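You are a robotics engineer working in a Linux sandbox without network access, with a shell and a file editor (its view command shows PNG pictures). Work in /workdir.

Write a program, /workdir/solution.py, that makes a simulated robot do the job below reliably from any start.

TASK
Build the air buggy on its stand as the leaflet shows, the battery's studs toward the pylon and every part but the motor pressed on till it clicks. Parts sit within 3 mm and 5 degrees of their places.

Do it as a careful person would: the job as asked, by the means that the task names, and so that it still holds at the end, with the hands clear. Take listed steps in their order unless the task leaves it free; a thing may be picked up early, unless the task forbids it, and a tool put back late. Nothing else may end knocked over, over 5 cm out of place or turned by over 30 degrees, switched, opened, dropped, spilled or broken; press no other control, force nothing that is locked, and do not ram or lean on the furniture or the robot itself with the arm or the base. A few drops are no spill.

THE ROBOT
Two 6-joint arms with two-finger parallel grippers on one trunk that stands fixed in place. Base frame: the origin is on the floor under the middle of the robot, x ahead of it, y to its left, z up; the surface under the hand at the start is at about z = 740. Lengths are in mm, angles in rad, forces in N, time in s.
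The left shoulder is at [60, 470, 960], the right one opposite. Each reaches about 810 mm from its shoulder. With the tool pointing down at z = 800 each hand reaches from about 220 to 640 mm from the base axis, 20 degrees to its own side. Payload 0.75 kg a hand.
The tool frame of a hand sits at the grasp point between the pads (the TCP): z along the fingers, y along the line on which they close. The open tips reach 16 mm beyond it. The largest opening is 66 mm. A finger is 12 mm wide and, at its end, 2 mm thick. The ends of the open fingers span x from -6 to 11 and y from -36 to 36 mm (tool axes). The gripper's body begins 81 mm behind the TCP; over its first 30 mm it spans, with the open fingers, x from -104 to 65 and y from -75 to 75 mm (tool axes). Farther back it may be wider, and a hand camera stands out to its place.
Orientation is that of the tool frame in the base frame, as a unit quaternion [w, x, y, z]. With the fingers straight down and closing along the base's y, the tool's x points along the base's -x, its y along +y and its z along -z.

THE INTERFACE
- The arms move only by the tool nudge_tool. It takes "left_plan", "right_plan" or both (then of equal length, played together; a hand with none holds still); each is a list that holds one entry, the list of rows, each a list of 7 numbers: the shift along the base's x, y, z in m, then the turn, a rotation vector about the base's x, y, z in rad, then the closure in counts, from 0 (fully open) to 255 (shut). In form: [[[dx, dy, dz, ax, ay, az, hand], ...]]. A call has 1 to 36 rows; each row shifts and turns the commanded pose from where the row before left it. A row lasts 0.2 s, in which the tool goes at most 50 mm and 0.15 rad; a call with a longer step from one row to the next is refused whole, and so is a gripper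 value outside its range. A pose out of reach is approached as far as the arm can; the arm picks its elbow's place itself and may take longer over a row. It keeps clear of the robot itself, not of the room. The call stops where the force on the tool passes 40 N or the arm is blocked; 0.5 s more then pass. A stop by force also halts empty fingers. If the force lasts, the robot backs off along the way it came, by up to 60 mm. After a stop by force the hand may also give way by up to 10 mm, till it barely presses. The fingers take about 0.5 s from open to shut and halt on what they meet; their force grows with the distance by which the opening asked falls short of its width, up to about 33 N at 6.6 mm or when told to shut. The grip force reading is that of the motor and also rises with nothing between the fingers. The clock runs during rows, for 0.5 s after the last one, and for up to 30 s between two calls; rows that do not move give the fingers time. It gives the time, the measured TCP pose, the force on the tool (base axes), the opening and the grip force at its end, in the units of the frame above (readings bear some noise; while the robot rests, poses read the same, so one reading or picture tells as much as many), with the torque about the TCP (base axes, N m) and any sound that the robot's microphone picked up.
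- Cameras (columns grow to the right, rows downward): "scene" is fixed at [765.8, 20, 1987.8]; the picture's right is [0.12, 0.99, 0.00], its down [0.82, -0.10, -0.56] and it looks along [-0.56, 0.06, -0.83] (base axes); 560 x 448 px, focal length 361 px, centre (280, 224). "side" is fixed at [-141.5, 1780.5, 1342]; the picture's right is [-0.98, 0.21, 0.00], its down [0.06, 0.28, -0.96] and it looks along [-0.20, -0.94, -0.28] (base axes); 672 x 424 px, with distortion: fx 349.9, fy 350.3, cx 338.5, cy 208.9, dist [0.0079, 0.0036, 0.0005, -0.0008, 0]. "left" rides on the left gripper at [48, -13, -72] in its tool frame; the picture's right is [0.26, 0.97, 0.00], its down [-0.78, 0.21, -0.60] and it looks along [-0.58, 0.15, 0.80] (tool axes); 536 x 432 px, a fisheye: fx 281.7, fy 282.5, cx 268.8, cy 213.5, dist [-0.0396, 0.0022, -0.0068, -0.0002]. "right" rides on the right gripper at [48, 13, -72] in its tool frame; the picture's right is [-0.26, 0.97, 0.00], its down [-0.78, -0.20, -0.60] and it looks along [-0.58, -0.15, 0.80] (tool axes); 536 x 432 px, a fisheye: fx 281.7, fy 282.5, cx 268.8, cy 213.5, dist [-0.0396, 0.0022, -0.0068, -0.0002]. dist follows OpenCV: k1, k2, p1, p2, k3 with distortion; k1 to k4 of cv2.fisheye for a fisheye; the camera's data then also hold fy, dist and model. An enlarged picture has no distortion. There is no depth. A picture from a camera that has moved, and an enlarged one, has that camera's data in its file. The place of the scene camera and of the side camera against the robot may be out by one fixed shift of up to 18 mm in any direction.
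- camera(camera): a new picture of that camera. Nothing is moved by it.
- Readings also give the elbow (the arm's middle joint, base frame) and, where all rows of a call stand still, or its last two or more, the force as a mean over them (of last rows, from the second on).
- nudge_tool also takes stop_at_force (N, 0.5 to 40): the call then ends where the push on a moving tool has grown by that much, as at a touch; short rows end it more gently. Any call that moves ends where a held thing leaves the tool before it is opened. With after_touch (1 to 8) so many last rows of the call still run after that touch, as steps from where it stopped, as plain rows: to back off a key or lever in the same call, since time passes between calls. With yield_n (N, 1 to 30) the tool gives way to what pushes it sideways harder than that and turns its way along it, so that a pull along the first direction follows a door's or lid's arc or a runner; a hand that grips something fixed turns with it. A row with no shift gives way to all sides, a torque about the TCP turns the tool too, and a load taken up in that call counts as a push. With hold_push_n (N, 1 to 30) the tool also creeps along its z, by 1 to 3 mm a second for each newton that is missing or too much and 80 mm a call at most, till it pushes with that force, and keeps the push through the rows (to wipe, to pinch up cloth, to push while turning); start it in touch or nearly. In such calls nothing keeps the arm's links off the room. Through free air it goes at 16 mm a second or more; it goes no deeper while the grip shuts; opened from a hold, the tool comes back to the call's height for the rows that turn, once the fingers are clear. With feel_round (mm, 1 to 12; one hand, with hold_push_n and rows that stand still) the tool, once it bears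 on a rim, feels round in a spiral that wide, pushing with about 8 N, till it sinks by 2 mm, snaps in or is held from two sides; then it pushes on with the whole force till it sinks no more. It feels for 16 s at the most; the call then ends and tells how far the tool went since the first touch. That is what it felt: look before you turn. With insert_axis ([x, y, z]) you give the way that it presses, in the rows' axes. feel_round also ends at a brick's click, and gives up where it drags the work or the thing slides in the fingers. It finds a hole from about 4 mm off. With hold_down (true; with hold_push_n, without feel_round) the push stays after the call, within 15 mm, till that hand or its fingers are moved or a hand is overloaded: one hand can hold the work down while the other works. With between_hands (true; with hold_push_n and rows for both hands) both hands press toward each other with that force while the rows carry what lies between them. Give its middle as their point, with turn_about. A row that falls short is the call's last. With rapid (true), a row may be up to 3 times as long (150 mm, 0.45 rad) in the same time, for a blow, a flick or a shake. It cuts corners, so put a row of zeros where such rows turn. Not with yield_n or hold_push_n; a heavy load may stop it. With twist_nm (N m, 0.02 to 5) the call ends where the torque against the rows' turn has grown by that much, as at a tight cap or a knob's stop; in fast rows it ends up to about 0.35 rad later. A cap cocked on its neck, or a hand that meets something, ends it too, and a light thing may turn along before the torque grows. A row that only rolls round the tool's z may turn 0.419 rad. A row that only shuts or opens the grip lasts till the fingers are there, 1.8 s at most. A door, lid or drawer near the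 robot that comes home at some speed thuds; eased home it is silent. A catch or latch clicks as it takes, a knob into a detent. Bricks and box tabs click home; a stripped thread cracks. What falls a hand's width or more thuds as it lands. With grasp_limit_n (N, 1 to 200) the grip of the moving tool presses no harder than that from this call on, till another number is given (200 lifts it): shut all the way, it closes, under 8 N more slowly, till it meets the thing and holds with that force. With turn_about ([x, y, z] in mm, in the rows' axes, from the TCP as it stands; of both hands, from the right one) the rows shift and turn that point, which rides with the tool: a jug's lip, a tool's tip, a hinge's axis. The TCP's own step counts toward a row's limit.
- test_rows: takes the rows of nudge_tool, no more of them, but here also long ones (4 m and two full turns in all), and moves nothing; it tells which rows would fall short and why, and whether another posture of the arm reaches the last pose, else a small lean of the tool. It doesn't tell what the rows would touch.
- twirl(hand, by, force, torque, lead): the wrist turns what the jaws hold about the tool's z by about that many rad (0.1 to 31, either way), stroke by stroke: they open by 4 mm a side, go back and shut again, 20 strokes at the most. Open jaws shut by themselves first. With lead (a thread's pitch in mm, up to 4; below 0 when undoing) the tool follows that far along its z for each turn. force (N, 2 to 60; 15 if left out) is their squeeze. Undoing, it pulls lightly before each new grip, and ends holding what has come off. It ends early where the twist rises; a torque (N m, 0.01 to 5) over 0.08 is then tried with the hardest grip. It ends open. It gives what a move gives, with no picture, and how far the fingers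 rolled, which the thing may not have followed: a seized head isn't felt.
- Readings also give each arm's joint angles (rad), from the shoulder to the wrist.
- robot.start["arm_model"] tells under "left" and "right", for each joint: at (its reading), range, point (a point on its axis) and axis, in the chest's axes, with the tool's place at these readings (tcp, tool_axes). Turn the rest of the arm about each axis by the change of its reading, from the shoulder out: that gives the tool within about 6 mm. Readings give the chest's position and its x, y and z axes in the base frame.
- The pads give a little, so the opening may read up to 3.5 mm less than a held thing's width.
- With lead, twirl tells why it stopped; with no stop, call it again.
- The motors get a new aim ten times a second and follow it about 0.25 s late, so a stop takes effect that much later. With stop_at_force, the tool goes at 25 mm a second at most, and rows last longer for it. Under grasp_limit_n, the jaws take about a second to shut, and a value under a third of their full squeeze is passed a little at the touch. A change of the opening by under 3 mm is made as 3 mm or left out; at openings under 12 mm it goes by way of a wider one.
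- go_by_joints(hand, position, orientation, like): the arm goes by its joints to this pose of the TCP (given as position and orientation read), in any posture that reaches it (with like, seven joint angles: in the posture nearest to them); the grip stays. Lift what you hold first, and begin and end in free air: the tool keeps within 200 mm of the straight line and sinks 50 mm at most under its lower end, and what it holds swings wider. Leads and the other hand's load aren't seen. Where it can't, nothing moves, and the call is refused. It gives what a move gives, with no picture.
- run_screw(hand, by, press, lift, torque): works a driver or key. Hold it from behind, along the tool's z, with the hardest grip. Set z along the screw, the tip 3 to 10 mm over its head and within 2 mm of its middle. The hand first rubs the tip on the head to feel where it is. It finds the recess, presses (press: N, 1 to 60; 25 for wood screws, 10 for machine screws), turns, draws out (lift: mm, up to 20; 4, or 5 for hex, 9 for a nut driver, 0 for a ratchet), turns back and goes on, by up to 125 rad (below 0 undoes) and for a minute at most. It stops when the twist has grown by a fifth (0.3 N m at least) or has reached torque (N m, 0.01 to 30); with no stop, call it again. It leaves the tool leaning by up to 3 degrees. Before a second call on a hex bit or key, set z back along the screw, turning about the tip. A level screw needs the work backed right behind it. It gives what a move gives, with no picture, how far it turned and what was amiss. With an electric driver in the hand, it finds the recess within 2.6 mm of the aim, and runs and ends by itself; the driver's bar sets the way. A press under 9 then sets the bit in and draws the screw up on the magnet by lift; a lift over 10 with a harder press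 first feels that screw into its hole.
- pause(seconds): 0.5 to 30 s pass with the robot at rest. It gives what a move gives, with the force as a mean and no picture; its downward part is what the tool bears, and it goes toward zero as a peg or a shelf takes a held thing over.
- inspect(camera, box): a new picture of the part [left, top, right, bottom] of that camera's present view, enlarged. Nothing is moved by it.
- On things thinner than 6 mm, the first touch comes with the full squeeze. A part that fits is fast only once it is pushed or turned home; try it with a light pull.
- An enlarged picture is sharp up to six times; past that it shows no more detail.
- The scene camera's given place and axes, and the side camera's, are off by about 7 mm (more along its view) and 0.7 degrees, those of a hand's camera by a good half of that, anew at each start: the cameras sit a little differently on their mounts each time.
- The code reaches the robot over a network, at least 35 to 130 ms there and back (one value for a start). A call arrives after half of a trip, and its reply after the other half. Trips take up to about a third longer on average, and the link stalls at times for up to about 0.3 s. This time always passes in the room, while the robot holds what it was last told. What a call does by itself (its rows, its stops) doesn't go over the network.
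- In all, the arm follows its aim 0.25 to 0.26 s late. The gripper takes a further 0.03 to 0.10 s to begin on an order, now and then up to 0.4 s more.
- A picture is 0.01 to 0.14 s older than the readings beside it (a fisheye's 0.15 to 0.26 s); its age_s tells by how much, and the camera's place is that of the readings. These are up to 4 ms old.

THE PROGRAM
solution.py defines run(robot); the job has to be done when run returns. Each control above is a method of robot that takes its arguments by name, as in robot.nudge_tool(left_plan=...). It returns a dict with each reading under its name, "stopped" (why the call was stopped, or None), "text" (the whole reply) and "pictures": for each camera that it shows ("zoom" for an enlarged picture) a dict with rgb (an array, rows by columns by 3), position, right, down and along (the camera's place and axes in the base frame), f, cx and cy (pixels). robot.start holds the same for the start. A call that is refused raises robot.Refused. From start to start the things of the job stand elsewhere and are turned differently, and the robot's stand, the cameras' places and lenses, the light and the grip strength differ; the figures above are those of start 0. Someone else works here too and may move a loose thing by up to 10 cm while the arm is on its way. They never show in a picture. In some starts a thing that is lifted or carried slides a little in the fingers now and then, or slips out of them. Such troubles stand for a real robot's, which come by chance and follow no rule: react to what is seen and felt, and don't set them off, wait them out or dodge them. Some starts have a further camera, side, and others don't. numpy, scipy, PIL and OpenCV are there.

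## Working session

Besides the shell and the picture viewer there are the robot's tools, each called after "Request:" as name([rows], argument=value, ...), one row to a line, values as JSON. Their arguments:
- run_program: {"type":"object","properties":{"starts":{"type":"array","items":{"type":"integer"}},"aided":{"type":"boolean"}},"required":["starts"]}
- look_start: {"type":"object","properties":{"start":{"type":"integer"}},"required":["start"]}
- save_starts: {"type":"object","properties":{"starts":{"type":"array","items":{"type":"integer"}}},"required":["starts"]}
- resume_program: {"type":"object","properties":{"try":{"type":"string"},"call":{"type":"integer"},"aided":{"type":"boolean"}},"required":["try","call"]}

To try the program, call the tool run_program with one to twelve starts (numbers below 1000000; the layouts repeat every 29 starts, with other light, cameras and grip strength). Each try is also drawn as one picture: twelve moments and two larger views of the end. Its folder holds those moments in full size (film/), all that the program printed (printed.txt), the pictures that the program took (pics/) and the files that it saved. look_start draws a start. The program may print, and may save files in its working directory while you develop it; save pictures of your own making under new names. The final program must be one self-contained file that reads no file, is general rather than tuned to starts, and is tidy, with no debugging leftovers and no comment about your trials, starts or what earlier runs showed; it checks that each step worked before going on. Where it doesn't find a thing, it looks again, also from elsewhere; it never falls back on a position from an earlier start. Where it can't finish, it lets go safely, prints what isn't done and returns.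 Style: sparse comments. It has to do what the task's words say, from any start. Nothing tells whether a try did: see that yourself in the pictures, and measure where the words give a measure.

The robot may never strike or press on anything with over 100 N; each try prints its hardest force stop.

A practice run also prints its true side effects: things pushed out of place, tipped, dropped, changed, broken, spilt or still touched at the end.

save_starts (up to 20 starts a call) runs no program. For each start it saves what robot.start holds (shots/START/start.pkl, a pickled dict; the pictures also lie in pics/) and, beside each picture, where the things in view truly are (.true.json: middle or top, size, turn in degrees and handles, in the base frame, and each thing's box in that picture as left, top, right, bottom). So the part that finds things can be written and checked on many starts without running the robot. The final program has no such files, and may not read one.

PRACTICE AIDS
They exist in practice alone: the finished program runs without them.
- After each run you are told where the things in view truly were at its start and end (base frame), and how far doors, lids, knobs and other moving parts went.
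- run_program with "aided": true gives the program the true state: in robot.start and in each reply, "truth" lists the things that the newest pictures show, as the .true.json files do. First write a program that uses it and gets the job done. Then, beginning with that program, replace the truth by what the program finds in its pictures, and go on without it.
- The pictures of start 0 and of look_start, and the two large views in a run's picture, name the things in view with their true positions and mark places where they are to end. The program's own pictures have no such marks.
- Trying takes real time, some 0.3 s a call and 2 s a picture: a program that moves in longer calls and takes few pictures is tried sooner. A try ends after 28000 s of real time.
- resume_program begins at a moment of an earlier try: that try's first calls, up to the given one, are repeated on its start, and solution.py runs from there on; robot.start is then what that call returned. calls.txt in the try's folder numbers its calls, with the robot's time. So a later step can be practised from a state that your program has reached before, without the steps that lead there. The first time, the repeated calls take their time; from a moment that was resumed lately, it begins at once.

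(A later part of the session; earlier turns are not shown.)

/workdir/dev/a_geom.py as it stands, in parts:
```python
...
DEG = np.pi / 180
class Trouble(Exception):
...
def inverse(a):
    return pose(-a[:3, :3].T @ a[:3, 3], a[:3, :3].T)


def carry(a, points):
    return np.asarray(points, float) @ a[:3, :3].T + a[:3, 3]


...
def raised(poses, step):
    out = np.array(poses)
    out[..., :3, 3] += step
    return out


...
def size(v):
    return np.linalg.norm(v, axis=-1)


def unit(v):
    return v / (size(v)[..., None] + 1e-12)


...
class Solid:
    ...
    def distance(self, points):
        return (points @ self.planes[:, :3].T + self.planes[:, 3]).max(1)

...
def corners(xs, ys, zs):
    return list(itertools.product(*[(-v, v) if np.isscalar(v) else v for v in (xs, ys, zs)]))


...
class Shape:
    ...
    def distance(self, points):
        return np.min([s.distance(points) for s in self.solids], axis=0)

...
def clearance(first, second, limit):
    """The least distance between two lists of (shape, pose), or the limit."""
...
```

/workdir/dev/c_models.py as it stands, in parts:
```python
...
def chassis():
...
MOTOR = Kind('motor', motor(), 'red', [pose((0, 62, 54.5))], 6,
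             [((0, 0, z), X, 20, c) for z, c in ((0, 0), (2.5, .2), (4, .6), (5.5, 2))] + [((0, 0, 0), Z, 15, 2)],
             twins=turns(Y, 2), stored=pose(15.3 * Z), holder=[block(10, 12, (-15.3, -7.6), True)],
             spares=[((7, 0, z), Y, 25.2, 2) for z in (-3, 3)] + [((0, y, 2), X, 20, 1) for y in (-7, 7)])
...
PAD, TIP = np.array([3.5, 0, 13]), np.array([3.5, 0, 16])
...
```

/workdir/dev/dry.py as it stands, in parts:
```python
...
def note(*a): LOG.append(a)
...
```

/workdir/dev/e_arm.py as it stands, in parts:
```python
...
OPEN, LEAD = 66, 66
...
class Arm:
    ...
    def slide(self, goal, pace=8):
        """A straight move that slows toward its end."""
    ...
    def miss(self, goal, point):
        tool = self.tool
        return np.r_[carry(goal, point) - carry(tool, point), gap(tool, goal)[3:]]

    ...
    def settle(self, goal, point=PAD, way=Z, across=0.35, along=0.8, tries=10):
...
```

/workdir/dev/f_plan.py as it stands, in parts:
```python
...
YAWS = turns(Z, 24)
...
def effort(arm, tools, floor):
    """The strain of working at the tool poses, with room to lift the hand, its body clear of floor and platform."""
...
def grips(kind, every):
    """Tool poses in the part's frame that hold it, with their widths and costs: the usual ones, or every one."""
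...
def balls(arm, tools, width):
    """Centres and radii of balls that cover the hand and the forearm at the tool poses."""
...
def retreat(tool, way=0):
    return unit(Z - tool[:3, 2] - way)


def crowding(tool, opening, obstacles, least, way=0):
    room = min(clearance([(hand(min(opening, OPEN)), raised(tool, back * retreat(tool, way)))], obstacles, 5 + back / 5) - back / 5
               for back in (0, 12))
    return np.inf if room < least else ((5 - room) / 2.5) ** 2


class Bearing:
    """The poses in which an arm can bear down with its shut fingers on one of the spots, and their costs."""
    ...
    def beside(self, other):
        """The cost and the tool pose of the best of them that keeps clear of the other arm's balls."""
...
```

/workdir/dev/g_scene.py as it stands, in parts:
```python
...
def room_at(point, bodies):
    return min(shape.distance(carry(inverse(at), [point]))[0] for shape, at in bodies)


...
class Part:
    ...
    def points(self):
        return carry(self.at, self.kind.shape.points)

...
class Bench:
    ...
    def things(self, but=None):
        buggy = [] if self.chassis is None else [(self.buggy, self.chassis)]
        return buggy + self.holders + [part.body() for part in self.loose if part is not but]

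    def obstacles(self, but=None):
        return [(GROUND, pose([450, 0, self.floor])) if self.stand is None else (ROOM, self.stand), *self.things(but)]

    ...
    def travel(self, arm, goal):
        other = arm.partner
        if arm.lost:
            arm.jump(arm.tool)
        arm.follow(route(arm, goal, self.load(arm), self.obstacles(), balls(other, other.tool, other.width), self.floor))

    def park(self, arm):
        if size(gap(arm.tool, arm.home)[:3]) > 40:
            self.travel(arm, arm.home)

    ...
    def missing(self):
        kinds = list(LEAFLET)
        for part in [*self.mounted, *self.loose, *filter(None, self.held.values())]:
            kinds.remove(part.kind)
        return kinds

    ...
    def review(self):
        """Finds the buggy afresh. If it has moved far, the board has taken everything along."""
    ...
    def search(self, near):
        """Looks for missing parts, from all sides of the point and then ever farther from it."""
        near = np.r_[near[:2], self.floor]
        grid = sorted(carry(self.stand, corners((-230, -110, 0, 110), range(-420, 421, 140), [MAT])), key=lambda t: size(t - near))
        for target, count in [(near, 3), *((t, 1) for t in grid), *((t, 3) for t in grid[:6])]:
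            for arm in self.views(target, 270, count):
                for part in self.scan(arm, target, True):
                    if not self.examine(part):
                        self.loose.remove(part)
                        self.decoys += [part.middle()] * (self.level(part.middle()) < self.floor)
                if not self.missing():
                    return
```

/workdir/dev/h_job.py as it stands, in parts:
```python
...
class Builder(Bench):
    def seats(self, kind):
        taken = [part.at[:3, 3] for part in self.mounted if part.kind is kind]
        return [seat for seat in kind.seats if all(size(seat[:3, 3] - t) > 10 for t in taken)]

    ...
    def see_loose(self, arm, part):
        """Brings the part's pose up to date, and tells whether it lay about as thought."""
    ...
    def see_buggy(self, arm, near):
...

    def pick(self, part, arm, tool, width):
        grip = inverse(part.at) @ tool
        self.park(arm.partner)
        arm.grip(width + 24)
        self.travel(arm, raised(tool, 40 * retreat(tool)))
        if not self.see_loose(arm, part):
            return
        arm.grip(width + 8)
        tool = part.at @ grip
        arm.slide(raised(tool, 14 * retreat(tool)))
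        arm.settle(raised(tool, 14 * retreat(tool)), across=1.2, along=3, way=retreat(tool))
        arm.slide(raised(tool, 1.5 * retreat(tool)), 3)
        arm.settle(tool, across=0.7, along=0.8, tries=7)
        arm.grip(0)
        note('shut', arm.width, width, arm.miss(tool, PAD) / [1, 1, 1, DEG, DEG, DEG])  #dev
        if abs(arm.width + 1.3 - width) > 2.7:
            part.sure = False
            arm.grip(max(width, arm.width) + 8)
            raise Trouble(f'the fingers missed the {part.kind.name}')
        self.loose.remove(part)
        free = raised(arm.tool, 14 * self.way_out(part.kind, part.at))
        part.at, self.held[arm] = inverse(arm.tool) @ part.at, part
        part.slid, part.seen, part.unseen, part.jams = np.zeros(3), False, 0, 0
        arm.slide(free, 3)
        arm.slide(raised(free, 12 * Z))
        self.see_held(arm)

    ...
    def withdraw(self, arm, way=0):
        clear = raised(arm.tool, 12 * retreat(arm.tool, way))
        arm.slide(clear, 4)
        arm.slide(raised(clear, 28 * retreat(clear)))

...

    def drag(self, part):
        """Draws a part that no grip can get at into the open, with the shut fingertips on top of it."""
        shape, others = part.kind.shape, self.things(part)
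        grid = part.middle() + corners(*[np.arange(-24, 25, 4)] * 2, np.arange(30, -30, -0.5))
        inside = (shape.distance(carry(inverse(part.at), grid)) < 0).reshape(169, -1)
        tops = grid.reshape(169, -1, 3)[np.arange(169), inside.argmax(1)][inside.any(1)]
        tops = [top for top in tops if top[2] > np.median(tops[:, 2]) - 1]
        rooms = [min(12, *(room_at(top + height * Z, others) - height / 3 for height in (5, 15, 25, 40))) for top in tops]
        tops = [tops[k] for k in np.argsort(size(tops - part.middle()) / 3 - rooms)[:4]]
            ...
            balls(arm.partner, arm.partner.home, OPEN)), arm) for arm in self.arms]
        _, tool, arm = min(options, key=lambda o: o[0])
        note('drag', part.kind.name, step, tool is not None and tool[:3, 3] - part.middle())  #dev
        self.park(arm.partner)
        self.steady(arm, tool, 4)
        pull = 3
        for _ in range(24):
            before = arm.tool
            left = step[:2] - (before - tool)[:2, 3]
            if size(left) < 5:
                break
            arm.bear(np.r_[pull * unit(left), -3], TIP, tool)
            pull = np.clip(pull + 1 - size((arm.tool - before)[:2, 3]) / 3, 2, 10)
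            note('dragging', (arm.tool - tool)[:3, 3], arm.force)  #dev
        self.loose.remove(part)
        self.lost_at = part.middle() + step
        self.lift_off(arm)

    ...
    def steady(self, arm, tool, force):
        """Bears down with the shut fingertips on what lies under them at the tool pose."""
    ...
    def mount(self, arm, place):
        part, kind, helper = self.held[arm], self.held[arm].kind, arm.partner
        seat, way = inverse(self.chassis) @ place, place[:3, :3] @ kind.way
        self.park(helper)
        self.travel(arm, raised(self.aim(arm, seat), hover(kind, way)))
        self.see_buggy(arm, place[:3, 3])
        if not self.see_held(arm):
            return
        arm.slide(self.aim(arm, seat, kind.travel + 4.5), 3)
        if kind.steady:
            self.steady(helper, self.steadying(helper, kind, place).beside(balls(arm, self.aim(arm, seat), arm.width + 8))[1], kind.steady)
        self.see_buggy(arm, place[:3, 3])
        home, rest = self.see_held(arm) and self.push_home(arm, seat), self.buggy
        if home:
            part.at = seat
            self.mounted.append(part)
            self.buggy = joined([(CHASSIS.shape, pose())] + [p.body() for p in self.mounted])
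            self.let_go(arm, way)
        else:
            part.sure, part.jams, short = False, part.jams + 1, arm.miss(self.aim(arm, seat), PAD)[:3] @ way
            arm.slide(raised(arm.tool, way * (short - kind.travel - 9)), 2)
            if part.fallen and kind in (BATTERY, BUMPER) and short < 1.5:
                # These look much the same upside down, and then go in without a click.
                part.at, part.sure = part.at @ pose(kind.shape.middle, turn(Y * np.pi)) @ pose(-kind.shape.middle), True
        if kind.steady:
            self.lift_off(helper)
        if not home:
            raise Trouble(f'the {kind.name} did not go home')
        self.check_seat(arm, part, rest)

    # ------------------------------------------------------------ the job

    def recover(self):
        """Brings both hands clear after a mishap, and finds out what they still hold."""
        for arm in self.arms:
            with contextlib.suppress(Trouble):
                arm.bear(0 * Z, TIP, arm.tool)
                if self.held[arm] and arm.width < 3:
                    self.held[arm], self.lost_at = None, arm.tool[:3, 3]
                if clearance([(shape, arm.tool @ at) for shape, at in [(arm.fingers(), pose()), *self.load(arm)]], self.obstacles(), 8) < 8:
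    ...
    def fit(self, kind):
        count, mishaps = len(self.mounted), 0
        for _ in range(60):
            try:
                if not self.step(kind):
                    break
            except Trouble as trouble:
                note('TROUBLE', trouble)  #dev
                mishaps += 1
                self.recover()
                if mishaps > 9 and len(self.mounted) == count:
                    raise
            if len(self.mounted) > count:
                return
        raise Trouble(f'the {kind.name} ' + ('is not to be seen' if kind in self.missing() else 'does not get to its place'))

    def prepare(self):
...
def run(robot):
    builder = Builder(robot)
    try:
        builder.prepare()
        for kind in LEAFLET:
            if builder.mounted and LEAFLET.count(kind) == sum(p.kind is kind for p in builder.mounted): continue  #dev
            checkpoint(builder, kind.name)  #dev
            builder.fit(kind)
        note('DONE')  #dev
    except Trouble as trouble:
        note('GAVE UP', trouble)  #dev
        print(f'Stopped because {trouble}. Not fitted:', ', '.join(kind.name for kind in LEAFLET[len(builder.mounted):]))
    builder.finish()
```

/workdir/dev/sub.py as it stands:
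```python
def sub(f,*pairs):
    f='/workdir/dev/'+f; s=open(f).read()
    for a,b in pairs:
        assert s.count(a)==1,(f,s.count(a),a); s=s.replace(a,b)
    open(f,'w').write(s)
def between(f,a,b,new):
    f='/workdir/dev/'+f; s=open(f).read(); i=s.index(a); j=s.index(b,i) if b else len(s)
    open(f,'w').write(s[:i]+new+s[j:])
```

```bash
cd /workdir; ./lg2 042_start104 930 1100; ./lg2 042_start104 1200 1410
```

```text
[930 p383 1289s] shut 18.40 20 [0.53 -0.3 1.52 0.07 -0.1 -0.09]
[934 p384 1294s] part motor 0.61 [-0.38 0.18 0.33 0.14 3.16 -0.09]
[934 p384 1294s] plan motor 4.01
[934 p384 1294s] do rS20
[935 p384 1296s] DROP motor [36.73 -62.9 88.35]
[940 p384 1299s] TROUBLE the motor is not in the fingers as it should be
[947 p385 1305s] review 0.75 [-0.33 -1.09 -0.32 -0.09 -0.18 -0.43]
[953 p388 1310s] try motor 0 24 0.64 [554.62 -216.6 770.99] [-0.03 -0.01 1.] 0.00 0.72
[953 p391 1311s] try motor 1 144 0.64 [554.67 -216.57 770.89] [-0.03 -0.01 1.] 0.00 0.81
[953 p394 1314s] try motor 2 1522 0.41 [524.65 -237.58 833.87] [0.11 -0.92 0.37] 0.00 -49.19
[955 p397 1316s] try motor 0 24 0.22 [686.21 -202.91 754.8] [0. 0.03 1.] 0.00 -7.94
[955 p400 1317s] try motor 1 144 0.30 [671.4 -204.82 760.11] [-0.03 -1. -0.] 0.00 0.89
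[955 p403 1319s] try motor 2 1522 0.41 [661.32 -208.14 781.76] [-0.52 -0.7 0.5] 0.00 -26.77
[957 p406 1322s] try motor 0 24 0.38 [704.37 -136.24 756.68] [0.05 -0.23 0.97] 0.03 -7.42
[957 p409 1325s] try motor 1 144 0.32 [708.54 -128.21 750.33] [-0.86 0. 0.5] 0.00 -1.37
[957 p409 1325s] found motor 0.64 [554.67 -216.57 770.89] [-0.03 -0.01 1.]
[961 p433 1328s] examine motor [0.42 0.4 0.17] [554.5 -216.68 770.65] [-0.03 -0.02 1.]
[966 p436 1333s] examine motor [0.7 0.67] [554.61 -216.02 771.89] [0.04 0.01 -1.]
[970 p438 1336s] examine motor [0.97 0.97] [554.48 -216.41 771.52] [-0.02 -0.01 -1.]
[970 p438 1337s] plan motor 4.40
[970 p438 1337s] do rP10
[974 p439 1340s] part motor 0.64 [0.14 -0.15 -0.02 0.04 0.03 0.08]
[984 p439 1344s] shut 18.20 20 [-0.51 -0.3 -0.38 -0.12 -0.11 0.23]
[988 p440 1348s] part motor 0.61 [0.28 0.32 -0.37 0.13 0.41 -0.12]
[988 p440 1348s] plan motor 2.17
[988 p440 1348s] do rS10
[988 p440 1349s] detour right 6 [7.9 15. 15. -2.93]
[991 p441 1356s] buggy 0.52 [0.16 0.33 0.67 -1.95 0. -0.37]
[993 p444 1359s] part motor 0.54 [0.18 -0.26 -0.16 -7.34 1.23 0.17]
[993 p444 1359s] plan motor 2.10
[993 p444 1359s] do rS15
[993 p444 1359s] detour right 6 [-2.08 15. 15. -3.16]
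[996 p445 1366s] buggy 0.45 [0.37 0.93 1.32 -3.62 -0.1 -0.71]
[998 p448 1369s] part motor 0.57 [-0.02 0.16 0.61 -6.89 2.84 -0.48]
[998 p448 1369s] plan motor 4.06
[998 p448 1369s] do rS21
[998 p448 1369s] detour right 6 [-2.08 15. 15. -3.35]
[1001 p450 1377s] buggy 0.77 [-1.47 6.78 6.41 -7.62 0.22 -3.08]
[1003 p453 1381s] part motor 0.66 [-0.41 -0.47 2.38 -16.92 6.31 -2.97]
[1003 p453 1386s] plan motor 11.80
[1003 p453 1386s] do rR49
[1006 p455 1393s] part motor 0.68 [-0.04 0.08 0.04 -0.01 -0.12 0.02]
[1011 p455 1401s] down [-1.72 0.92 0.34 -0.23 0.33 0.21] [-1.9 -7.3 6.6]
[1014 p455 1405s] plan motor 5.20
[1014 p455 1405s] do rP30
[1019 p457 1411s] part motor 0.45 [4.1 -10.29 -10.48 -7.67 -5.39 -3.6]
[1019 p457 1411s] TROUBLE the motor is not where it was
[1026 p458 1420s] review 0.73 [-1.28 5.95 5.33 -6.82 0.16 -2.83]
[1032 p461 1424s] try motor 0 24 0.30 [375.47 -93.91 778.77] [0.02 -0.01 1.] 0.00 -7.06
[1032 p464 1425s] try motor 1 144 0.63 [378.46 -89.57 771.51] [-0.03 -0. 1.] 0.00 0.20
[1034 p467 1427s] try motor 0 24 0.63 [378.4 -89.8 772.2] [-0.03 -0. 1.] 0.00 -0.48
[1034 p470 1428s] try motor 1 144 0.63 [378.43 -89.71 771.85] [-0.03 -0. 1.] 0.00 -0.15
[1034 p470 1428s] found motor 0.63 [378.46 -89.57 771.51] [-0.03 -0. 1.]
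[1038 p494 1431s] examine motor [0.36 0.34] [378.34 -89.7 771.54] [-0.03 -0. 1.]
[1045 p496 1438s] examine motor [0.77 0.75] [378.01 -89.5 772.9] [-0.01 0.01 1.]
[1051 p498 1444s] examine motor [1.19 1.17] [378.77 -89.57 770.62] [-0.03 -0. 1.]
[1051 p498 1445s] plan motor 7.91
[1051 p498 1445s] do lP40
[1057 p499 1451s] part motor 0.60 [-0.91 -0.25 1.84 1.42 -1.38 0.48]
[1067 p499 1454s] shut 18.20 20 [-0.26 -0.01 -0.22 -0.12 0.06 0.13]
[1071 p500 1458s] part motor 0.60 [0.22 0.1 0.47 -0.98 1.73 0.63]
[1071 p500 1458s] plan motor 3.71
[1071 p500 1458s] do lS47
[1075 p501 1466s] buggy 0.78 [-1.01 6.14 5.3 -6.65 -0.01 -2.85]
[1077 p503 1468s] part motor 0.61 [-0.02 0.13 -0.01 0.06 0.18 -0.06]
[1080 p504 1472s] buggy 0.78 [-1.05 6.25 5.29 -6.66 0. -2.83]
[1082 p506 1473s] part motor 0.60 [-0.02 -0.06 -0.05 0.02 0.09 -0.08]
[1083 p506 1474s] in 8.03 [-0.37 -1.43 0.17] [-0.35 -0.28 -0.08] [-0.4 0. 1.9]
[1084 p506 1474s] in 7.02 [0.09 0.38 -0.04] [-0.21 0.01 -0.04] [1. 0.4 1.]
[1085 p506 1475s] in 6.76 [0.58 1.4 -0.17] [0.13 -0.03 -0.02] [0. 0. 1.1]
[1086 p506 1475s] in 4.44 [0.6 -1.53 0.18] [-0.52 0.22 0.3] [0.1 -0.2 0.9]
[1087 p506 1476s] in 3.98 [0.4 -0.51 0.06] [-0.16 0.11 0.16] [-3.1 1.4 1.2]
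[1088 p506 1476s] in 1.89 [0.44 -0.71 0.08] [-0.25 0.02 0.16] [-6. 5.4 0.]
[1089 p506 1476s] in 0.92 [0.29 -0.21 0.02] [-0.01 -0.12 0.03] [-5.2 4.1 0.8]
[1090 p506 1477s] bear 2 0.70 [-0.08 -0.13 0.02] [0.01 0.08 0.13] [-4.1 5.1 2.6]
[1091 p506 1478s] bear 3 0.61 [0.02 -0.21 0.02] [-0.01 0.05 0.19] [-2.6 4. 3.2]
[1093 p506 1485s] TEXT stopped in row 6 (left hand): the held thing left the tool; the commanded pose is now the measured one
[1093 p506 1485s] TROUBLE the left arm was stopped: stopped in row 6 (left hand): the held thing left the tool; the commanded
[1097 p506 1487s] CHECKPOINT 1097 clamp
[1097 p506 1487s] plan clamp 0.80
[1097 p506 1487s] do rP30
[1200 p522 1572s] part propeller 0.82 [-0.24 -0.54 -0.24 -0.12 0.2 -0.3]
[1200 p522 1572s] plan propeller 2.13
[1200 p522 1572s] do lS77
[1200 p522 1574s] detour left 6 [20. 15. 15. 8.33]
[1202 p522 1578s] DROP propeller [-73.01 72.8 77.11]
[1207 p522 1580s] TROUBLE the propeller is not in the fingers as it should be
[1216 p523 1587s] review 0.72 [-0.15 5.01 5.63 -6.41 0.06 -0.97]
[1222 p526 1591s] try propeller 0 24 0.69 [403.81 -70.24 767.26] [-0. 1. 0.] 0.04 -3.28
[1222 p528 1592s] try propeller 1 72 0.84 [403.88 -70.23 780.67] [0. -1. -0.] 0.04 -0.68
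[1222 p528 1592s] found propeller 0.81 [403.88 -70.23 780.67] [0. -1. -0.]
[1226 p552 1595s] examine propeller [0.35 0.23] [404.63 -70.51 780.74] [0. -1. -0.]
[1233 p554 1601s] examine propeller [0.58 0.43] [404.17 -70.12 780.65] [0. -1. -0.]
[1240 p556 1608s] examine propeller [0.86 0.63] [405.27 -70.59 780.6] [0. -1. 0.]
[1240 p556 1611s] do rP26
[1245 p557 1616s] part propeller 0.63 [-0.79 -0.02 -0.76 0.02 0.13 -0.05]
[1260 p557 1624s] shut 17.90 19.80 [0.37 0.58 0.54 0.14 0.04 -0.08]
[1264 p559 1629s] part propeller 0.51 [-0.71 -1.56 1.25 3.51 -1.53 0.31]
[1264 p559 1630s] do rF50
[1264 p559 1631s] detour right 6 [8.18 15. 15. 20.]
[1275 p559 1643s] down [0.32 0.26 -0.91 0.61 0.01 -0.36] [-2.2 -2.3 2.]
[1283 p560 1649s] review 0.72 [0.22 5.21 5.61 -6.42 -0.01 -1.11]
[1289 p563 1653s] try propeller 0 24 0.69 [379.57 -39.29 767.29] [-0. 1. 0.] 0.03 -3.30
[1289 p565 1654s] try propeller 1 72 0.81 [379.73 -39.24 780.5] [-0. -1. 0.] 0.03 -0.52
[1289 p565 1654s] found propeller 0.78 [379.73 -39.24 780.5] [-0. -1. 0.]
[1293 p589 1657s] examine propeller [0.33 0.23] [380.05 -39.25 780.55] [-0. -1. 0.]
[1299 p591 1662s] examine propeller [0.58 0.42] [380.51 -38.96 780.29] [0. -1. 0.]
[1305 p593 1667s] examine propeller [0.84 0.62] [380.97 -39.82 780.26] [-0. -1. -0.]
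[1305 p593 1669s] do rP19
[1310 p594 1673s] part propeller 0.85 [-0.51 0.64 -0.21 0.2 0.06 -0.02]
[1317 p594 1677s] shut 17.90 19.80 [-0.7 -0.21 -0.56 -0.05 0.17 -0.06]
[1321 p595 1680s] part propeller 0.82 [-0.21 0.46 -0.03 0.16 0.01 1.06]
[1321 p595 1681s] do rF63
[1334 p595 1690s] down [0.18 -0.45 -0.31 -0.23 -0.14 -0.] [-4.4 -3.9 4.3]
[1342 p596 1696s] review 0.70 [0.17 5.07 5.46 -6.5 0.01 -1.16]
[1348 p599 1700s] try propeller 0 24 0.73 [372.49 -16.91 767.23] [0. 1. -0.] 0.04 -3.24
[1348 p601 1701s] try propeller 1 72 0.89 [372.52 -16.9 780.64] [0. -1. -0.] 0.04 -0.66
[1348 p601 1701s] found propeller 0.85 [372.52 -16.9 780.64] [0. -1. -0.]
[1352 p625 1704s] examine propeller [0.39 0.24] [372.6 -16.8 780.56] [-0. -1. -0.]
[1356 p627 1707s] examine propeller [0.6 0.41] [373.15 -16.97 780.25] [-0. -1. -0.]
[1363 p629 1713s] examine propeller [0.78 0.59] [372.21 -16.69 780.16] [0. -1. -0.]
[1363 p629 1715s] do lP17
[1368 p630 1720s] part propeller 0.74 [-0.2 -1.07 0.34 0.04 0.04 0.14]
[1381 p630 1725s] shut 17.90 19.80 [0.31 0.33 0.27 -0.3 -0.25 0.22]
[1385 p632 1729s] part propeller 0.58 [0. -0.39 0.62 0.94 -0.4 -0.29]
[1385 p632 1730s] do lF56
[1396 p632 1738s] down [-1.01 -0.07 -0.88 0.02 0.31 -0.12] [-2. 1.7 2.6]
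[1405 p633 1748s] review 0.72 [0.35 5.28 5.65 -6.46 0.01 -1.11]
```

```bash
cd /workdir; cat sheet.py | head -30; python sheet.py 042_start104 4 330 439 440 443 444 447 449 452 505; grep -n "chain" runs/042_start104/log.txt | awk -F'[][]' '{print}' | sed -n '/\[988 /p;/\[993 /p' | cut -c1-250
```

```text
import sys,glob
from PIL import Image
# sheet.py run cols size idx...   (idx: n or a-b, or a file name)
d=sorted(glob.glob(f'/workdir/runs/{sys.argv[1]}*'))[0]; cols=int(sys.argv[2]); sz=int(sys.argv[3]); F=[]
for a in sys.argv[4:]:
    if a[0].isdigit() and '.' not in a:
        lo,hi=(a.split('-')*2)[:2]; F+=[f'{d}/f{i:03d}.jpg' for i in range(int(lo),int(hi)+1)]
    else: F+=sorted(glob.glob(f'{d}/{a}'))
ims=[Image.open(f).convert('RGB') for f in F if glob.glob(f)]; ims=[i.resize((sz,int(sz*i.height/i.width)),Image.LANCZOS) for i in ims]; h=max(i.height for i in ims)
M=Image.new('RGB',(sz*cols,h*((len(ims)+cols-1)//cols)))
for k,i in enumerate(ims): M.paste(i,((k%cols)*sz,(k//cols)*h))
M.save('/workdir/pics/a.png')
488:[988 p440 1348s] chain [('right', np.float64(10.0), np.float64(19.2), array([485., -64., 850.]))] 2
494:[993 p444 1359s] chain [('right', np.float64(11.0), np.float64(19.2), array([485., -61., 849.]))] 2
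```

View /workdir/pics/a.png

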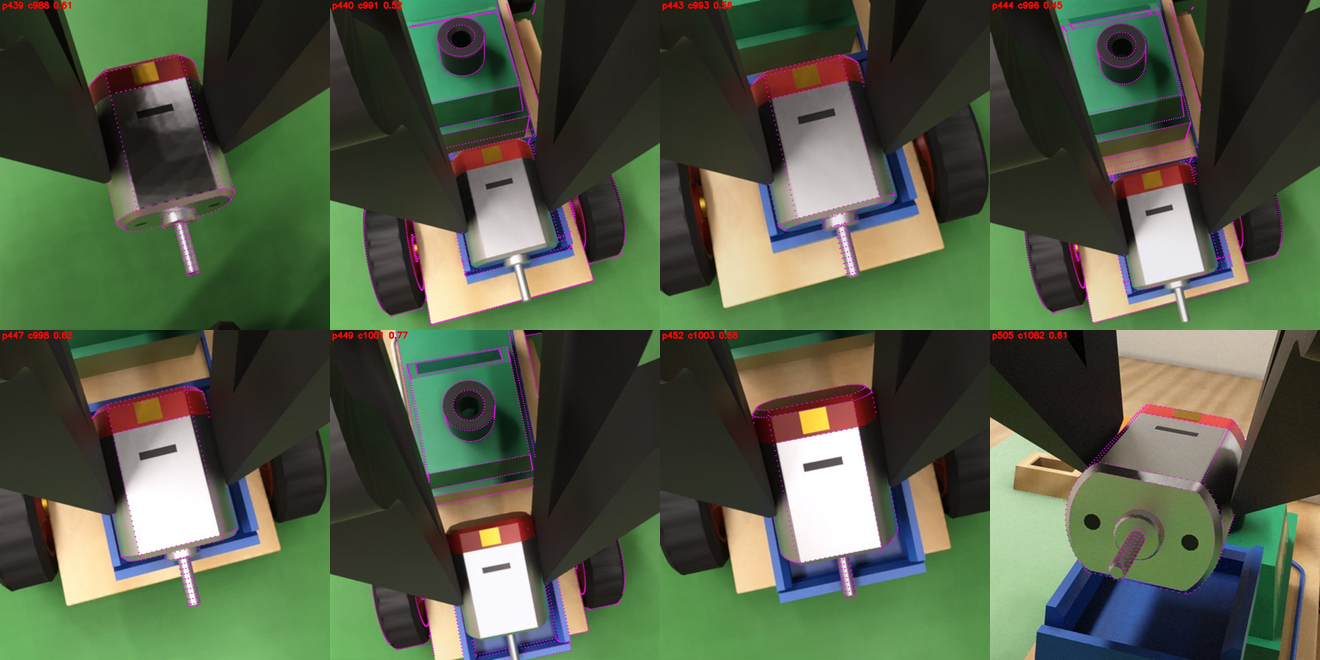

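```bash
cd /workdir; for s in 100 107 108 110 111; do echo == $s; grep -E "DROP|TROUBLE|GAVE|DONE|found|drag |\] do .[FR]" runs/042_start$s/log.txt | awk '{n=substr($1,2)+0} n>160' | sed -E 's/np.float64//g; s/ +/ /g; s/\[ /[/g; s/ \]/]/g' | cut -c1-110 | tail -32; done
```

```text
== 100
[484 p199 670s] DROP battery [-29.37 -123.96 37.45]
[489 p199 672s] TROUBLE the battery is not in the fingers as it should be
[502 p202 679s] found battery 0.90 [418.35 -196.88 765.88] [0.02 0. 1.]
[747 p272 907s] DROP pylon [95.71 -122.14 100.78]
[752 p272 909s] TROUBLE the pylon is not in the fingers as it should be
[767 p291 949s] found pylon 0.60 [663.96 -195.94 751.58] [-1. 0. 0.06]
[779 p319 968s] drag pylon [-34.64 -20. 0.] False
[781 p319 972s] TROUBLE the left hand has no room to hold the work
[783 p319 977s] drag pylon [-34.64 -20. 0.] False
[783 p319 977s] TROUBLE the left hand has no room to hold the work
[785 p319 980s] drag pylon [-34.64 -20. 0.] False
[785 p319 980s] TROUBLE the left hand has no room to hold the work
[787 p319 985s] drag pylon [-34.64 -20. 0.] False
[787 p319 985s] TROUBLE the left hand has no room to hold the work
[789 p319 990s] drag pylon [-34.64 -20. 0.] False
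[789 p319 990s] TROUBLE the left hand has no room to hold the work
[791 p319 997s] drag pylon [-34.64 -20. 0.] False
[791 p319 997s] TROUBLE the left hand has no room to hold the work
[793 p319 1006s] drag pylon [-34.64 -20. 0.] False
[793 p319 1006s] TROUBLE the left hand has no room to hold the work
[795 p319 1013s] drag pylon [-34.64 -20. 0.] False
[795 p319 1013s] TROUBLE the left hand has no room to hold the work
[797 p319 1022s] drag pylon [-34.64 -20. 0.] False
[797 p319 1022s] TROUBLE the left hand has no room to hold the work
[799 p319 1023s] GAVE UP the left hand has no room to hold the work
== 107
[3806 p2026 3364s] drag pylon [-20. -34.64 0.] [-1.03 -10.68 22.86]
[3859 p2032 3403s] found pylon 0.73 [626.58 -61.22 771.95] [0. -0.98 0.19]
[3877 p2060 3421s] drag pylon [-10.35 -38.64 0.] [-1.03 -10.68 22.86]
[3927 p2066 3451s] found pylon 0.73 [626.64 -61.32 772.02] [0. -0.98 0.19]
[3945 p2094 3468s] drag pylon [-10.35 -38.64 0.] [-1.03 -10.68 22.86]
[3995 p2100 3501s] found pylon 0.73 [626.75 -61.64 771.86] [0. -0.98 0.19]
[4013 p2128 3517s] drag pylon [-10.35 -38.64 0.] [-1.03 -10.68 22.86]
[4064 p2134 3547s] found pylon 0.73 [626.28 -61.33 771.77] [0. -0.98 0.19]
[4082 p2162 3562s] drag pylon [-10.35 -38.64 0.] [-3.85 -12.35 20.37]
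[4130 p2168 3587s] found pylon 0.77 [627.17 -61.21 772.02] [0. -0.98 0.2]
[4145 p2196 3601s] drag pylon [-20. -34.64 0.] [-1.03 -10.68 22.86]
[4198 p2202 3633s] found pylon 0.74 [627.15 -60.96 771.95] [0. -0.98 0.19]
[4216 p2230 3650s] drag pylon [-20. -34.64 0.] [-1.03 -10.68 22.86]
[4266 p2236 3682s] found pylon 0.74 [626.97 -61.13 771.86] [0. -0.98 0.19]
[4284 p2264 3699s] drag pylon [-20. -34.64 0.] [-1.03 -10.68 22.86]
[4338 p2270 3731s] found pylon 0.73 [626.64 -60.9 772.03] [0. -0.98 0.19]
[4356 p2298 3749s] drag pylon [-10.35 -38.64 0.] [-1.03 -10.68 22.86]
[4405 p2304 3776s] found pylon 0.73 [626.89 -60.84 771.78] [0. -0.98 0.19]
[4423 p2332 3792s] drag pylon [-20. -34.64 0.] [-1.03 -10.68 22.86]
[4473 p2338 3825s] found pylon 0.78 [626.99 -60.24 771.95] [0. -0.98 0.19]
[4491 p2366 3842s] drag pylon [-10.35 -38.64 0.] [-1.03 -10.68 22.86]
[4540 p2372 3870s] found pylon 0.73 [626.42 -61.04 772.07] [0. -0.98 0.19]
[4558 p2400 3889s] drag pylon [-10.35 -38.64 0.] [-1.03 -10.68 22.86]
[4607 p2406 3919s] found pylon 0.74 [626.5 -60.6 772.18] [0. -0.98 0.19]
[4625 p2434 3939s] drag pylon [-10.35 -38.64 0.] [-1.03 -10.68 22.86]
[4674 p2440 3972s] found pylon 0.73 [626.14 -60.1 772.08] [0.01 -0.98 0.19]
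[4692 p2468 3992s] drag pylon [-20. -34.64 0.] [-1.03 -10.68 22.86]
[4742 p2474 4023s] found pylon 0.77 [626.26 -60.06 771.93] [0. -0.98 0.19]
[4760 p2502 4043s] drag pylon [-10.35 -38.64 0.] [-3.85 -12.35 20.37]
[4808 p2508 4071s] found pylon 0.78 [628.89 -62.38 771.53] [0. -0.98 0.2]
[4823 p2536 4085s] drag pylon [-20. -34.64 0.] [-1.03 -10.68 22.86]
[4870 p2536 4117s] GAVE UP the pylon is not to be seen
== 108
[3052 p1923 3172s] found pylon 0.75 [593.13 -204.93 745.04] [-0. -0.98 0.19]
[3065 p1951 3183s] drag pylon [10.35 -38.64 0.] [-3.51 2.72 23.68]
[3098 p1957 3204s] found pylon 0.77 [593.71 -204.82 744.88] [-0. -0.98 0.19]
[3111 p1985 3216s] drag pylon [-0. -40. 0.] [-3.51 2.72 23.68]
[3148 p1991 3238s] found pylon 0.75 [593.7 -205.88 745.05] [-0.01 -0.98 0.19]
[3161 p2019 3249s] drag pylon [-0. -40. 0.] [-3.51 2.72 23.68]
[3200 p2025 3271s] found pylon 0.76 [595.25 -206.13 744.87] [-0. -0.98 0.19]
[3213 p2053 3282s] drag pylon [-0. -40. 0.] [-6.68 1.54 23.08]
[3254 p2059 3303s] found pylon 0.80 [596.95 -205.28 744.61] [-0. -0.98 0.2]
[3266 p2087 3312s] drag pylon [-0. -40. 0.] [-6.29 4.45 23.23]
[3315 p2093 3343s] found pylon 0.75 [593.53 -204.15 745.26] [-0. -0.98 0.19]
[3328 p2121 3355s] drag pylon [-10.35 -38.64 0.] [-8.33 4.81 22.04]
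[3377 p2127 3386s] found pylon 0.75 [592.86 -199.79 745.09] [-0.01 -0.98 0.19]
[3389 p2155 3397s] drag pylon [-0. -40. 0.] [-8.33 4.81 22.04]
[3440 p2161 3432s] found pylon 0.76 [592.53 -198.84 745.05] [-0.01 -0.98 0.19]
[3452 p2189 3443s] drag pylon [-0. -40. 0.] [-7.27 4.84 21.86]
[3490 p2198 3467s] found pylon 0.69 [588.71 -191.47 745.74] [-0. -0.98 0.19]
[3502 p2226 3479s] drag pylon [-10.35 -38.64 0.] False
[3504 p2226 3482s] TROUBLE the left hand has no room to hold the work
[3506 p2226 3486s] drag pylon [-10.35 -38.64 0.] False
[3506 p2226 3486s] TROUBLE the left hand has no room to hold the work
[3508 p2226 3490s] drag pylon [-10.35 -38.64 0.] False
[3508 p2226 3490s] TROUBLE the left hand has no room to hold the work
[3510 p2226 3494s] drag pylon [-10.35 -38.64 0.] False
[3510 p2226 3494s] TROUBLE the left hand has no room to hold the work
[3512 p2226 3498s] drag pylon [-10.35 -38.64 0.] False
[3512 p2226 3498s] TROUBLE the left hand has no room to hold the work
[3514 p2226 3502s] drag pylon [-10.35 -38.64 0.] False
[3514 p2226 3502s] TROUBLE the left hand has no room to hold the work
[3516 p2226 3507s] drag pylon [-10.35 -38.64 0.] False
[3516 p2226 3507s] TROUBLE the left hand has no room to hold the work
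[3518 p2226 3508s] GAVE UP the pylon does not get to its place
== 110
[161 p123 253s] found clamp 0.91 [450.09 -318.77 764.99] [-0.01 -0. 1.]
[163 p125 256s] found propeller 0.86 [519.8 -319.69 776.99] [0. 1. 0.]
[509 p212 678s] TROUBLE the cab is not where it was
[522 p215 686s] found cab 0.85 [455.52 139.23 764.89] [0. 0. 1.]
[645 p263 796s] DROP bumper [-87.48 -220.9 47.47]
[650 p263 800s] TROUBLE the bumper is not in the fingers as it should be
[663 p266 809s] found bumper 0.91 [353.32 -299.89 764.24] [0. 0.01 1.]
[852 p334 1010s] DROP clamp [11.71 38.58 111.42]
[857 p334 1012s] TROUBLE the clamp is not in the fingers as it should be
[872 p352 1107s] found clamp 0.71 [434.1 -40. 815.82] [0.96 -0.03 -0.28]
[900 p408 1148s] drag clamp [-40. 0. 0.] [-0.69 -4.74 33.69]
[963 p445 1272s] found clamp 0.56 [403.09 -36.05 786.18] [-0.22 -0.46 0.86]
== 111
[161 p134 295s] found clamp 0.78 [443.83 -169.51 767.76] [0.02 0. 1.]
[163 p136 296s] found propeller 0.86 [513.25 -170.08 780.14] [-0. 1. 0.]
[613 p240 844s] TROUBLE the bumper is not where it was
[629 p243 858s] found bumper 0.88 [380.35 -114.25 765.57] [-0. 0. 1.]
[712 p292 955s] DROP pylon [24.88 36.37 97.13]
[717 p292 957s] TROUBLE the pylon is not in the fingers as it should be
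[734 p311 1116s] found pylon 0.69 [438.27 136.59 825.44] [-0.87 0.4 -0.3]
[768 p341 1160s] do lR52
[794 p345 1184s] do lR34
[875 p359 1285s] DROP motor [31.31 -26.82 90.87]
[880 p359 1288s] TROUBLE the motor is not in the fingers as it should be
[903 p396 1337s] found motor 0.63 [486.75 61.42 776.12] [-0.99 -0. -0.17]
[922 p424 1359s] drag motor [28.28 28.28 0.] [2.07 3.93 26.18]
[955 p445 1396s] found motor 0.70 [507.47 75.48 776.29] [-0.84 -0. 0.55]
[973 p473 1431s] drag motor [20. 34.64 0.] [2.07 3.93 26.18]
[1012 p521 1489s] found motor 0.71 [516.49 83.58 776.88] [0.84 0. 0.54]
[1030 p549 1511s] drag motor [10.35 38.64 0.] [1.85 2.77 26.75]
[1073 p601 1563s] found motor 0.55 [610.58 -4.67 827.25] [0.75 0.61 0.26]
```

```bash
cd /workdir; cat ed; cat dev/sub.py; ./ed <<'E'
sub('g_scene.py',("""                        self.decoys += [part.middle()] * (self.level(part.middle()) < self.floor)
""","""                        if self.level(part.middle()) < self.floor:
                            self.decoys.append(part.middle())
"""))
sub('h_job.py',
("""    def pick(self, part, arm, tool, width):
        grip = inverse(part.at) @ tool
        self.park(arm.partner)
        arm.grip(width + 24)
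        self.travel(arm, raised(tool, 40 * retreat(tool)))
        if not self.see_loose(arm, part):
            return
        arm.grip(width + 8)
        tool = part.at @ grip
        arm.slide(raised(tool, 14 * retreat(tool)))
        arm.settle(raised(tool, 14 * retreat(tool)), across=1.2, along=3, way=retreat(tool))
        arm.slide(raised(tool, 1.5 * retreat(tool)), 3)
        arm.settle(tool, across=0.7, along=0.8, tries=7)
        arm.grip(0)
        note('shut', arm.width, width, arm.miss(tool, PAD) / [1, 1, 1, DEG, DEG, DEG])  #dev
""","""    def approach(self, arm, tool, width):
        self.park(arm.partner)
        arm.grip(width + 24)
        self.travel(arm, raised(tool, 40 * retreat(tool)))

    def grasp(self, arm, tool, width):
        arm.grip(width + 8)
        arm.slide(raised(tool, 14 * retreat(tool)))
        arm.settle(raised(tool, 14 * retreat(tool)), across=1.2, along=3, way=retreat(tool))
        arm.slide(raised(tool, 1.5 * retreat(tool)), 3)
        arm.settle(tool, across=0.7, along=0.8, tries=7)
        arm.grip(0)
        note('shut', arm.width, width, arm.miss(tool, PAD) / [1, 1, 1, DEG, DEG, DEG])  #dev

    def pick(self, part, arm, tool, width):
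        grip = inverse(part.at) @ tool
        self.approach(arm, tool, width)
        if not self.see_loose(arm, part):
            return
        self.grasp(arm, part.at @ grip, width)
"""),
("""        seat, way = inverse(self.chassis) @ place, place[:3, :3] @ kind.way
        self.park(helper)
""","""        seat = min(self.seats(kind), key=lambda s: size((self.chassis @ s - place)[:3, 3]))
        part.at, way = part.at @ inverse(place) @ self.chassis @ seat, (self.chassis @ seat)[:3, :3] @ kind.way
        self.park(helper)
"""),
("""    # ------------------------------------------------------------ the job
""","""    def perched(self):
        return self.chassis[:3, 2] @ self.stand[:3, 2] < np.cos(2.2 * DEG)

    def reseat(self):
        \"\"\"Takes a buggy that has ridden up on its stand by one of its parts, and slides it back into its place.\"\"\"
        options = []
        for part, arm in itertools.product([p for p in self.mounted if p.kind is not MOTOR], self.arms):
            frames, widths, costs = grips(part.kind, False)
            tools = self.chassis @ part.at @ frames
            costs = costs + effort(arm, tools, self.floor) + size(part.middle()[:2]) / 12
            options += [(costs[k] + crowding(tools[k], widths[k] + 7, self.obstacles(), 0.8), arm, tools[k], widths[k]) for k in np.argsort(costs)[:25]]
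        cost, arm, tool, width = min(options, key=lambda o: o[0], default=[np.inf] * 4)
        if not np.isfinite(cost):
            raise Trouble('no hand can get at the buggy')
        grip = inverse(self.chassis) @ tool
        self.approach(arm, tool, width)
        self.see_buggy(arm, tool[:3, 3])
        if not self.perched():
            return
        try:
            self.grasp(arm, self.chassis @ grip, width)
            goal = self.stand @ inverse(self.chassis) @ arm.tool
            for height in (max(arm.tool[2, 3] - goal[2, 3], 2), 0):
                arm.slide(raised(goal, height * Z), 2)
                arm.settle(raised(goal, height * Z), tries=4)
                note('reseat', arm.name, width, arm.miss(goal, PAD) / [1, 1, 1, DEG, DEG, DEG], arm.force)  #dev
        finally:
            arm.grip(width + 7)
        self.withdraw(arm)
        self.review()

    # ------------------------------------------------------------ the job
"""),
("""        count, mishaps = len(self.mounted), 0
        for _ in range(60):
            try:
                if not self.step(kind):
                    break
            except Trouble as trouble:
""","""        count, mishaps, reseats = len(self.mounted), 0, 0
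        for _ in range(60):
            try:
                if self.perched() and reseats < 3 and not any(self.held.values()):
                    reseats += 1
                    self.reseat()
                elif len(self.mounted) > count or not self.step(kind):
                    break
            except (Trouble, ValueError) as trouble:
"""),
("""            if len(self.mounted) > count:
                return
        raise Trouble(f'the {kind.name} ' + ('is not to be seen' if kind in self.missing() else 'does not get to its place'))
""","""        if len(self.mounted) == count:
            raise Trouble(f'the {kind.name} ' + ('is not to be seen' if kind in self.missing() else 'does not get to its place'))
"""),
("""        note('DONE')  #dev
    except Trouble as trouble:
""","""        note('DONE')  #dev
        if builder.perched():
            print('All parts are on, but the buggy does not sit level on its stand.')
    except Exception as trouble:
        note(__import__('traceback').format_exc())  #dev
"""))
between('h_job.py','    def drag(self, part):','        self.park(arm.partner)\n        self.steady(arm, tool, 4)','''    def crowns(self, part):
        """A few points on top of the part, those near its middle and with room above them first."""
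        grid = part.middle() + corners(*[np.arange(-24, 25, 4)] * 2, np.arange(30, -30, -0.5))
        inside = (part.kind.shape.distance(carry(inverse(part.at), grid)) < 0).reshape(169, -1)
        tops = grid.reshape(169, -1, 3)[np.arange(169), inside.argmax(1)][inside.any(1)]
        tops = tops[tops[:, 2] > np.median(tops[:, 2]) - 1]
        rooms = [min(12, *(room_at(top + height * Z, self.things(part)) - height / 3 for height in (5, 15, 25, 40))) for top in tops]
        return tops[np.argsort(size(tops - part.middle()) / 3 - rooms)[:4]]

    def drag(self, part):
        """Brings a part that no grip can get at into the open, with the shut fingertips behind it or else on top of it."""
        middle, level = part.middle(), self.level(part.middle())

        def openness(step):
            rooms = [clearance([(part.kind.shape, raised(part.at, s * step + Z))], self.things(part), 25) for s in (0.2, 0.5, 1)]
            reach = min(size(middle + step - arm.base) for arm in self.arms)
            return rooms[2] + 10 * min(0.5, *rooms) - reach / 30 - sum(abs(self.level(middle + s * step) - level) for s in (0.5, 1, 1.4))

        def bearing(spots, obstacles):
            options = [(*Bearing(arm, spots, np.arange(len(spots)) / 2, self.floor, obstacles).beside(
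                balls(arm.partner, arm.partner.home, OPEN)), arm) for arm in self.arms]
            return min(options, key=lambda o: o[0])[1:]

        steps = sorted((40 * yaw[:3, 0] for yaw in YAWS), key=openness, reverse=True)
        for step in steps[:5] if part.points()[:, 2].min() < level + 3 else ():
            behind = ((middle - part.points()) @ unit(step)).max() + np.array([9, 15, 22])
            tool, arm = bearing(np.r_[middle[:2], level] - np.outer(behind, unit(step)), self.obstacles())
            if tool is not None:
                stroke = step + unit(step) * (size((middle - carry(tool, TIP))[:2]) - behind[0] + 7)
                break
        else:
            step = stroke = steps[0]
            tool, arm = bearing(self.crowns(part), self.obstacles(part))
        note('drag', part.kind.name, step, stroke, tool is not None and carry(tool, TIP) - middle)  #dev
''')
sub('h_job.py',("left = step[:2] - (before - tool)[:2, 3]","left = (stroke - (before - tool)[:3, 3])[:2]"),
("self.lost_at = part.middle() + step\n        self.lift_off","self.lost_at = middle + step\n        self.lift_off"))
E
sed -n '/def drag/,/pressing on/p' dev/h_job.py; ls runs/042_start104/ck* runs/042_start107/ck* runs/042_start108/ck* runs/042_start100/ck* runs/042_start110/ck* runs/042_start111/ck* | tr '\n' ' ' | sed 's#runs/042_start##g'
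```

```text
#!/bin/bash
# ed <<'E' python code using sub/between E
cd /workdir/dev; (echo 'from sub import *'; cat) | python - && python build.py "$@"
def sub(f,*pairs):
    f='/workdir/dev/'+f; s=open(f).read()
    for a,b in pairs:
        assert s.count(a)==1,(f,s.count(a),a); s=s.replace(a,b)
    open(f,'w').write(s)
def between(f,a,b,new):
    f='/workdir/dev/'+f; s=open(f).read(); i=s.index(a); j=s.index(b,i) if b else len(s)
    open(f,'w').write(s[:i]+new+s[j:])
2040 lines
    def drag(self, part):
        """Brings a part that no grip can get at into the open, with the shut fingertips behind it or else on top of it."""
        middle, level = part.middle(), self.level(part.middle())

        def openness(step):
            rooms = [clearance([(part.kind.shape, raised(part.at, s * step + Z))], self.things(part), 25) for s in (0.2, 0.5, 1)]
            reach = min(size(middle + step - arm.base) for arm in self.arms)
            return rooms[2] + 10 * min(0.5, *rooms) - reach / 30 - sum(abs(self.level(middle + s * step) - level) for s in (0.5, 1, 1.4))

        def bearing(spots, obstacles):
            options = [(*Bearing(arm, spots, np.arange(len(spots)) / 2, self.floor, obstacles).beside(
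                balls(arm.partner, arm.partner.home, OPEN)), arm) for arm in self.arms]
            return min(options, key=lambda o: o[0])[1:]

        steps = sorted((40 * yaw[:3, 0] for yaw in YAWS), key=openness, reverse=True)
        for step in steps[:5] if part.points()[:, 2].min() < level + 3 else ():
            behind = ((middle - part.points()) @ unit(step)).max() + np.array([9, 15, 22])
            tool, arm = bearing(np.r_[middle[:2], level] - np.outer(behind, unit(step)), self.obstacles())
            if tool is not None:
                stroke = step + unit(step) * (size((middle - carry(tool, TIP))[:2]) - behind[0] + 7)
                break
        else:
            step = stroke = steps[0]
            tool, arm = bearing(self.crowns(part), self.obstacles(part))
        note('drag', part.kind.name, step, stroke, tool is not None and carry(tool, TIP) - middle)  #dev
        self.park(arm.partner)
        self.steady(arm, tool, 4)
        pull = 3
        for _ in range(24):
            before = arm.tool
            left = (stroke - (before - tool)[:3, 3])[:2]
            if size(left) < 5:
                break
            arm.bear(np.r_[pull * unit(left), -3], TIP, tool)
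            pull = np.clip(pull + 1 - size((arm.tool - before)[:2, 3]) / 3, 2, 10)
            note('dragging', (arm.tool - tool)[:3, 3], arm.force)  #dev
        self.loose.remove(part)
        self.lost_at = middle + step
        self.lift_off(arm)

    # ------------------------------------------------------------ pressing on
100/ck159.pkl 100/ck254.pkl 100/ck326.pkl 100/ck390.pkl 100/ck448.pkl 100/ck560.pkl 100/ck612.pkl 100/ck662.pkl 100/ck726.pkl 104/ck1097.pkl 104/ck1155.pkl 104/ck163.pkl 104/ck2314.pkl 104/ck254.pkl 104/ck314.pkl 104/ck379.pkl 104/ck446.pkl 104/ck551.pkl 104/ck629.pkl 104/ck676.pkl 104/ck728.pkl 104/ck916.pkl 107/ck160.pkl 107/ck232.pkl 107/ck290.pkl 107/ck354.pkl 107/ck450.pkl 107/ck591.pkl 107/ck641.pkl 107/ck686.pkl 107/ck939.pkl 108/ck164.pkl 108/ck279.pkl 108/ck344.pkl 108/ck408.pkl 108/ck507.pkl 108/ck579.pkl 108/ck634.pkl 108/ck681.pkl 108/ck743.pkl 110/ck163.pkl 110/ck261.pkl 110/ck323.pkl 110/ck382.pkl 110/ck445.pkl 110/ck502.pkl 110/ck584.pkl 110/ck629.pkl 110/ck732.pkl 110/ck790.pkl 110/ck836.pkl 111/ck163.pkl 111/ck237.pkl 111/ck301.pkl 111/ck366.pkl 111/ck425.pkl 111/ck494.pkl 111/ck538.pkl 111/ck607.pkl 111/ck694.pkl 111/ck853.pkl 
```

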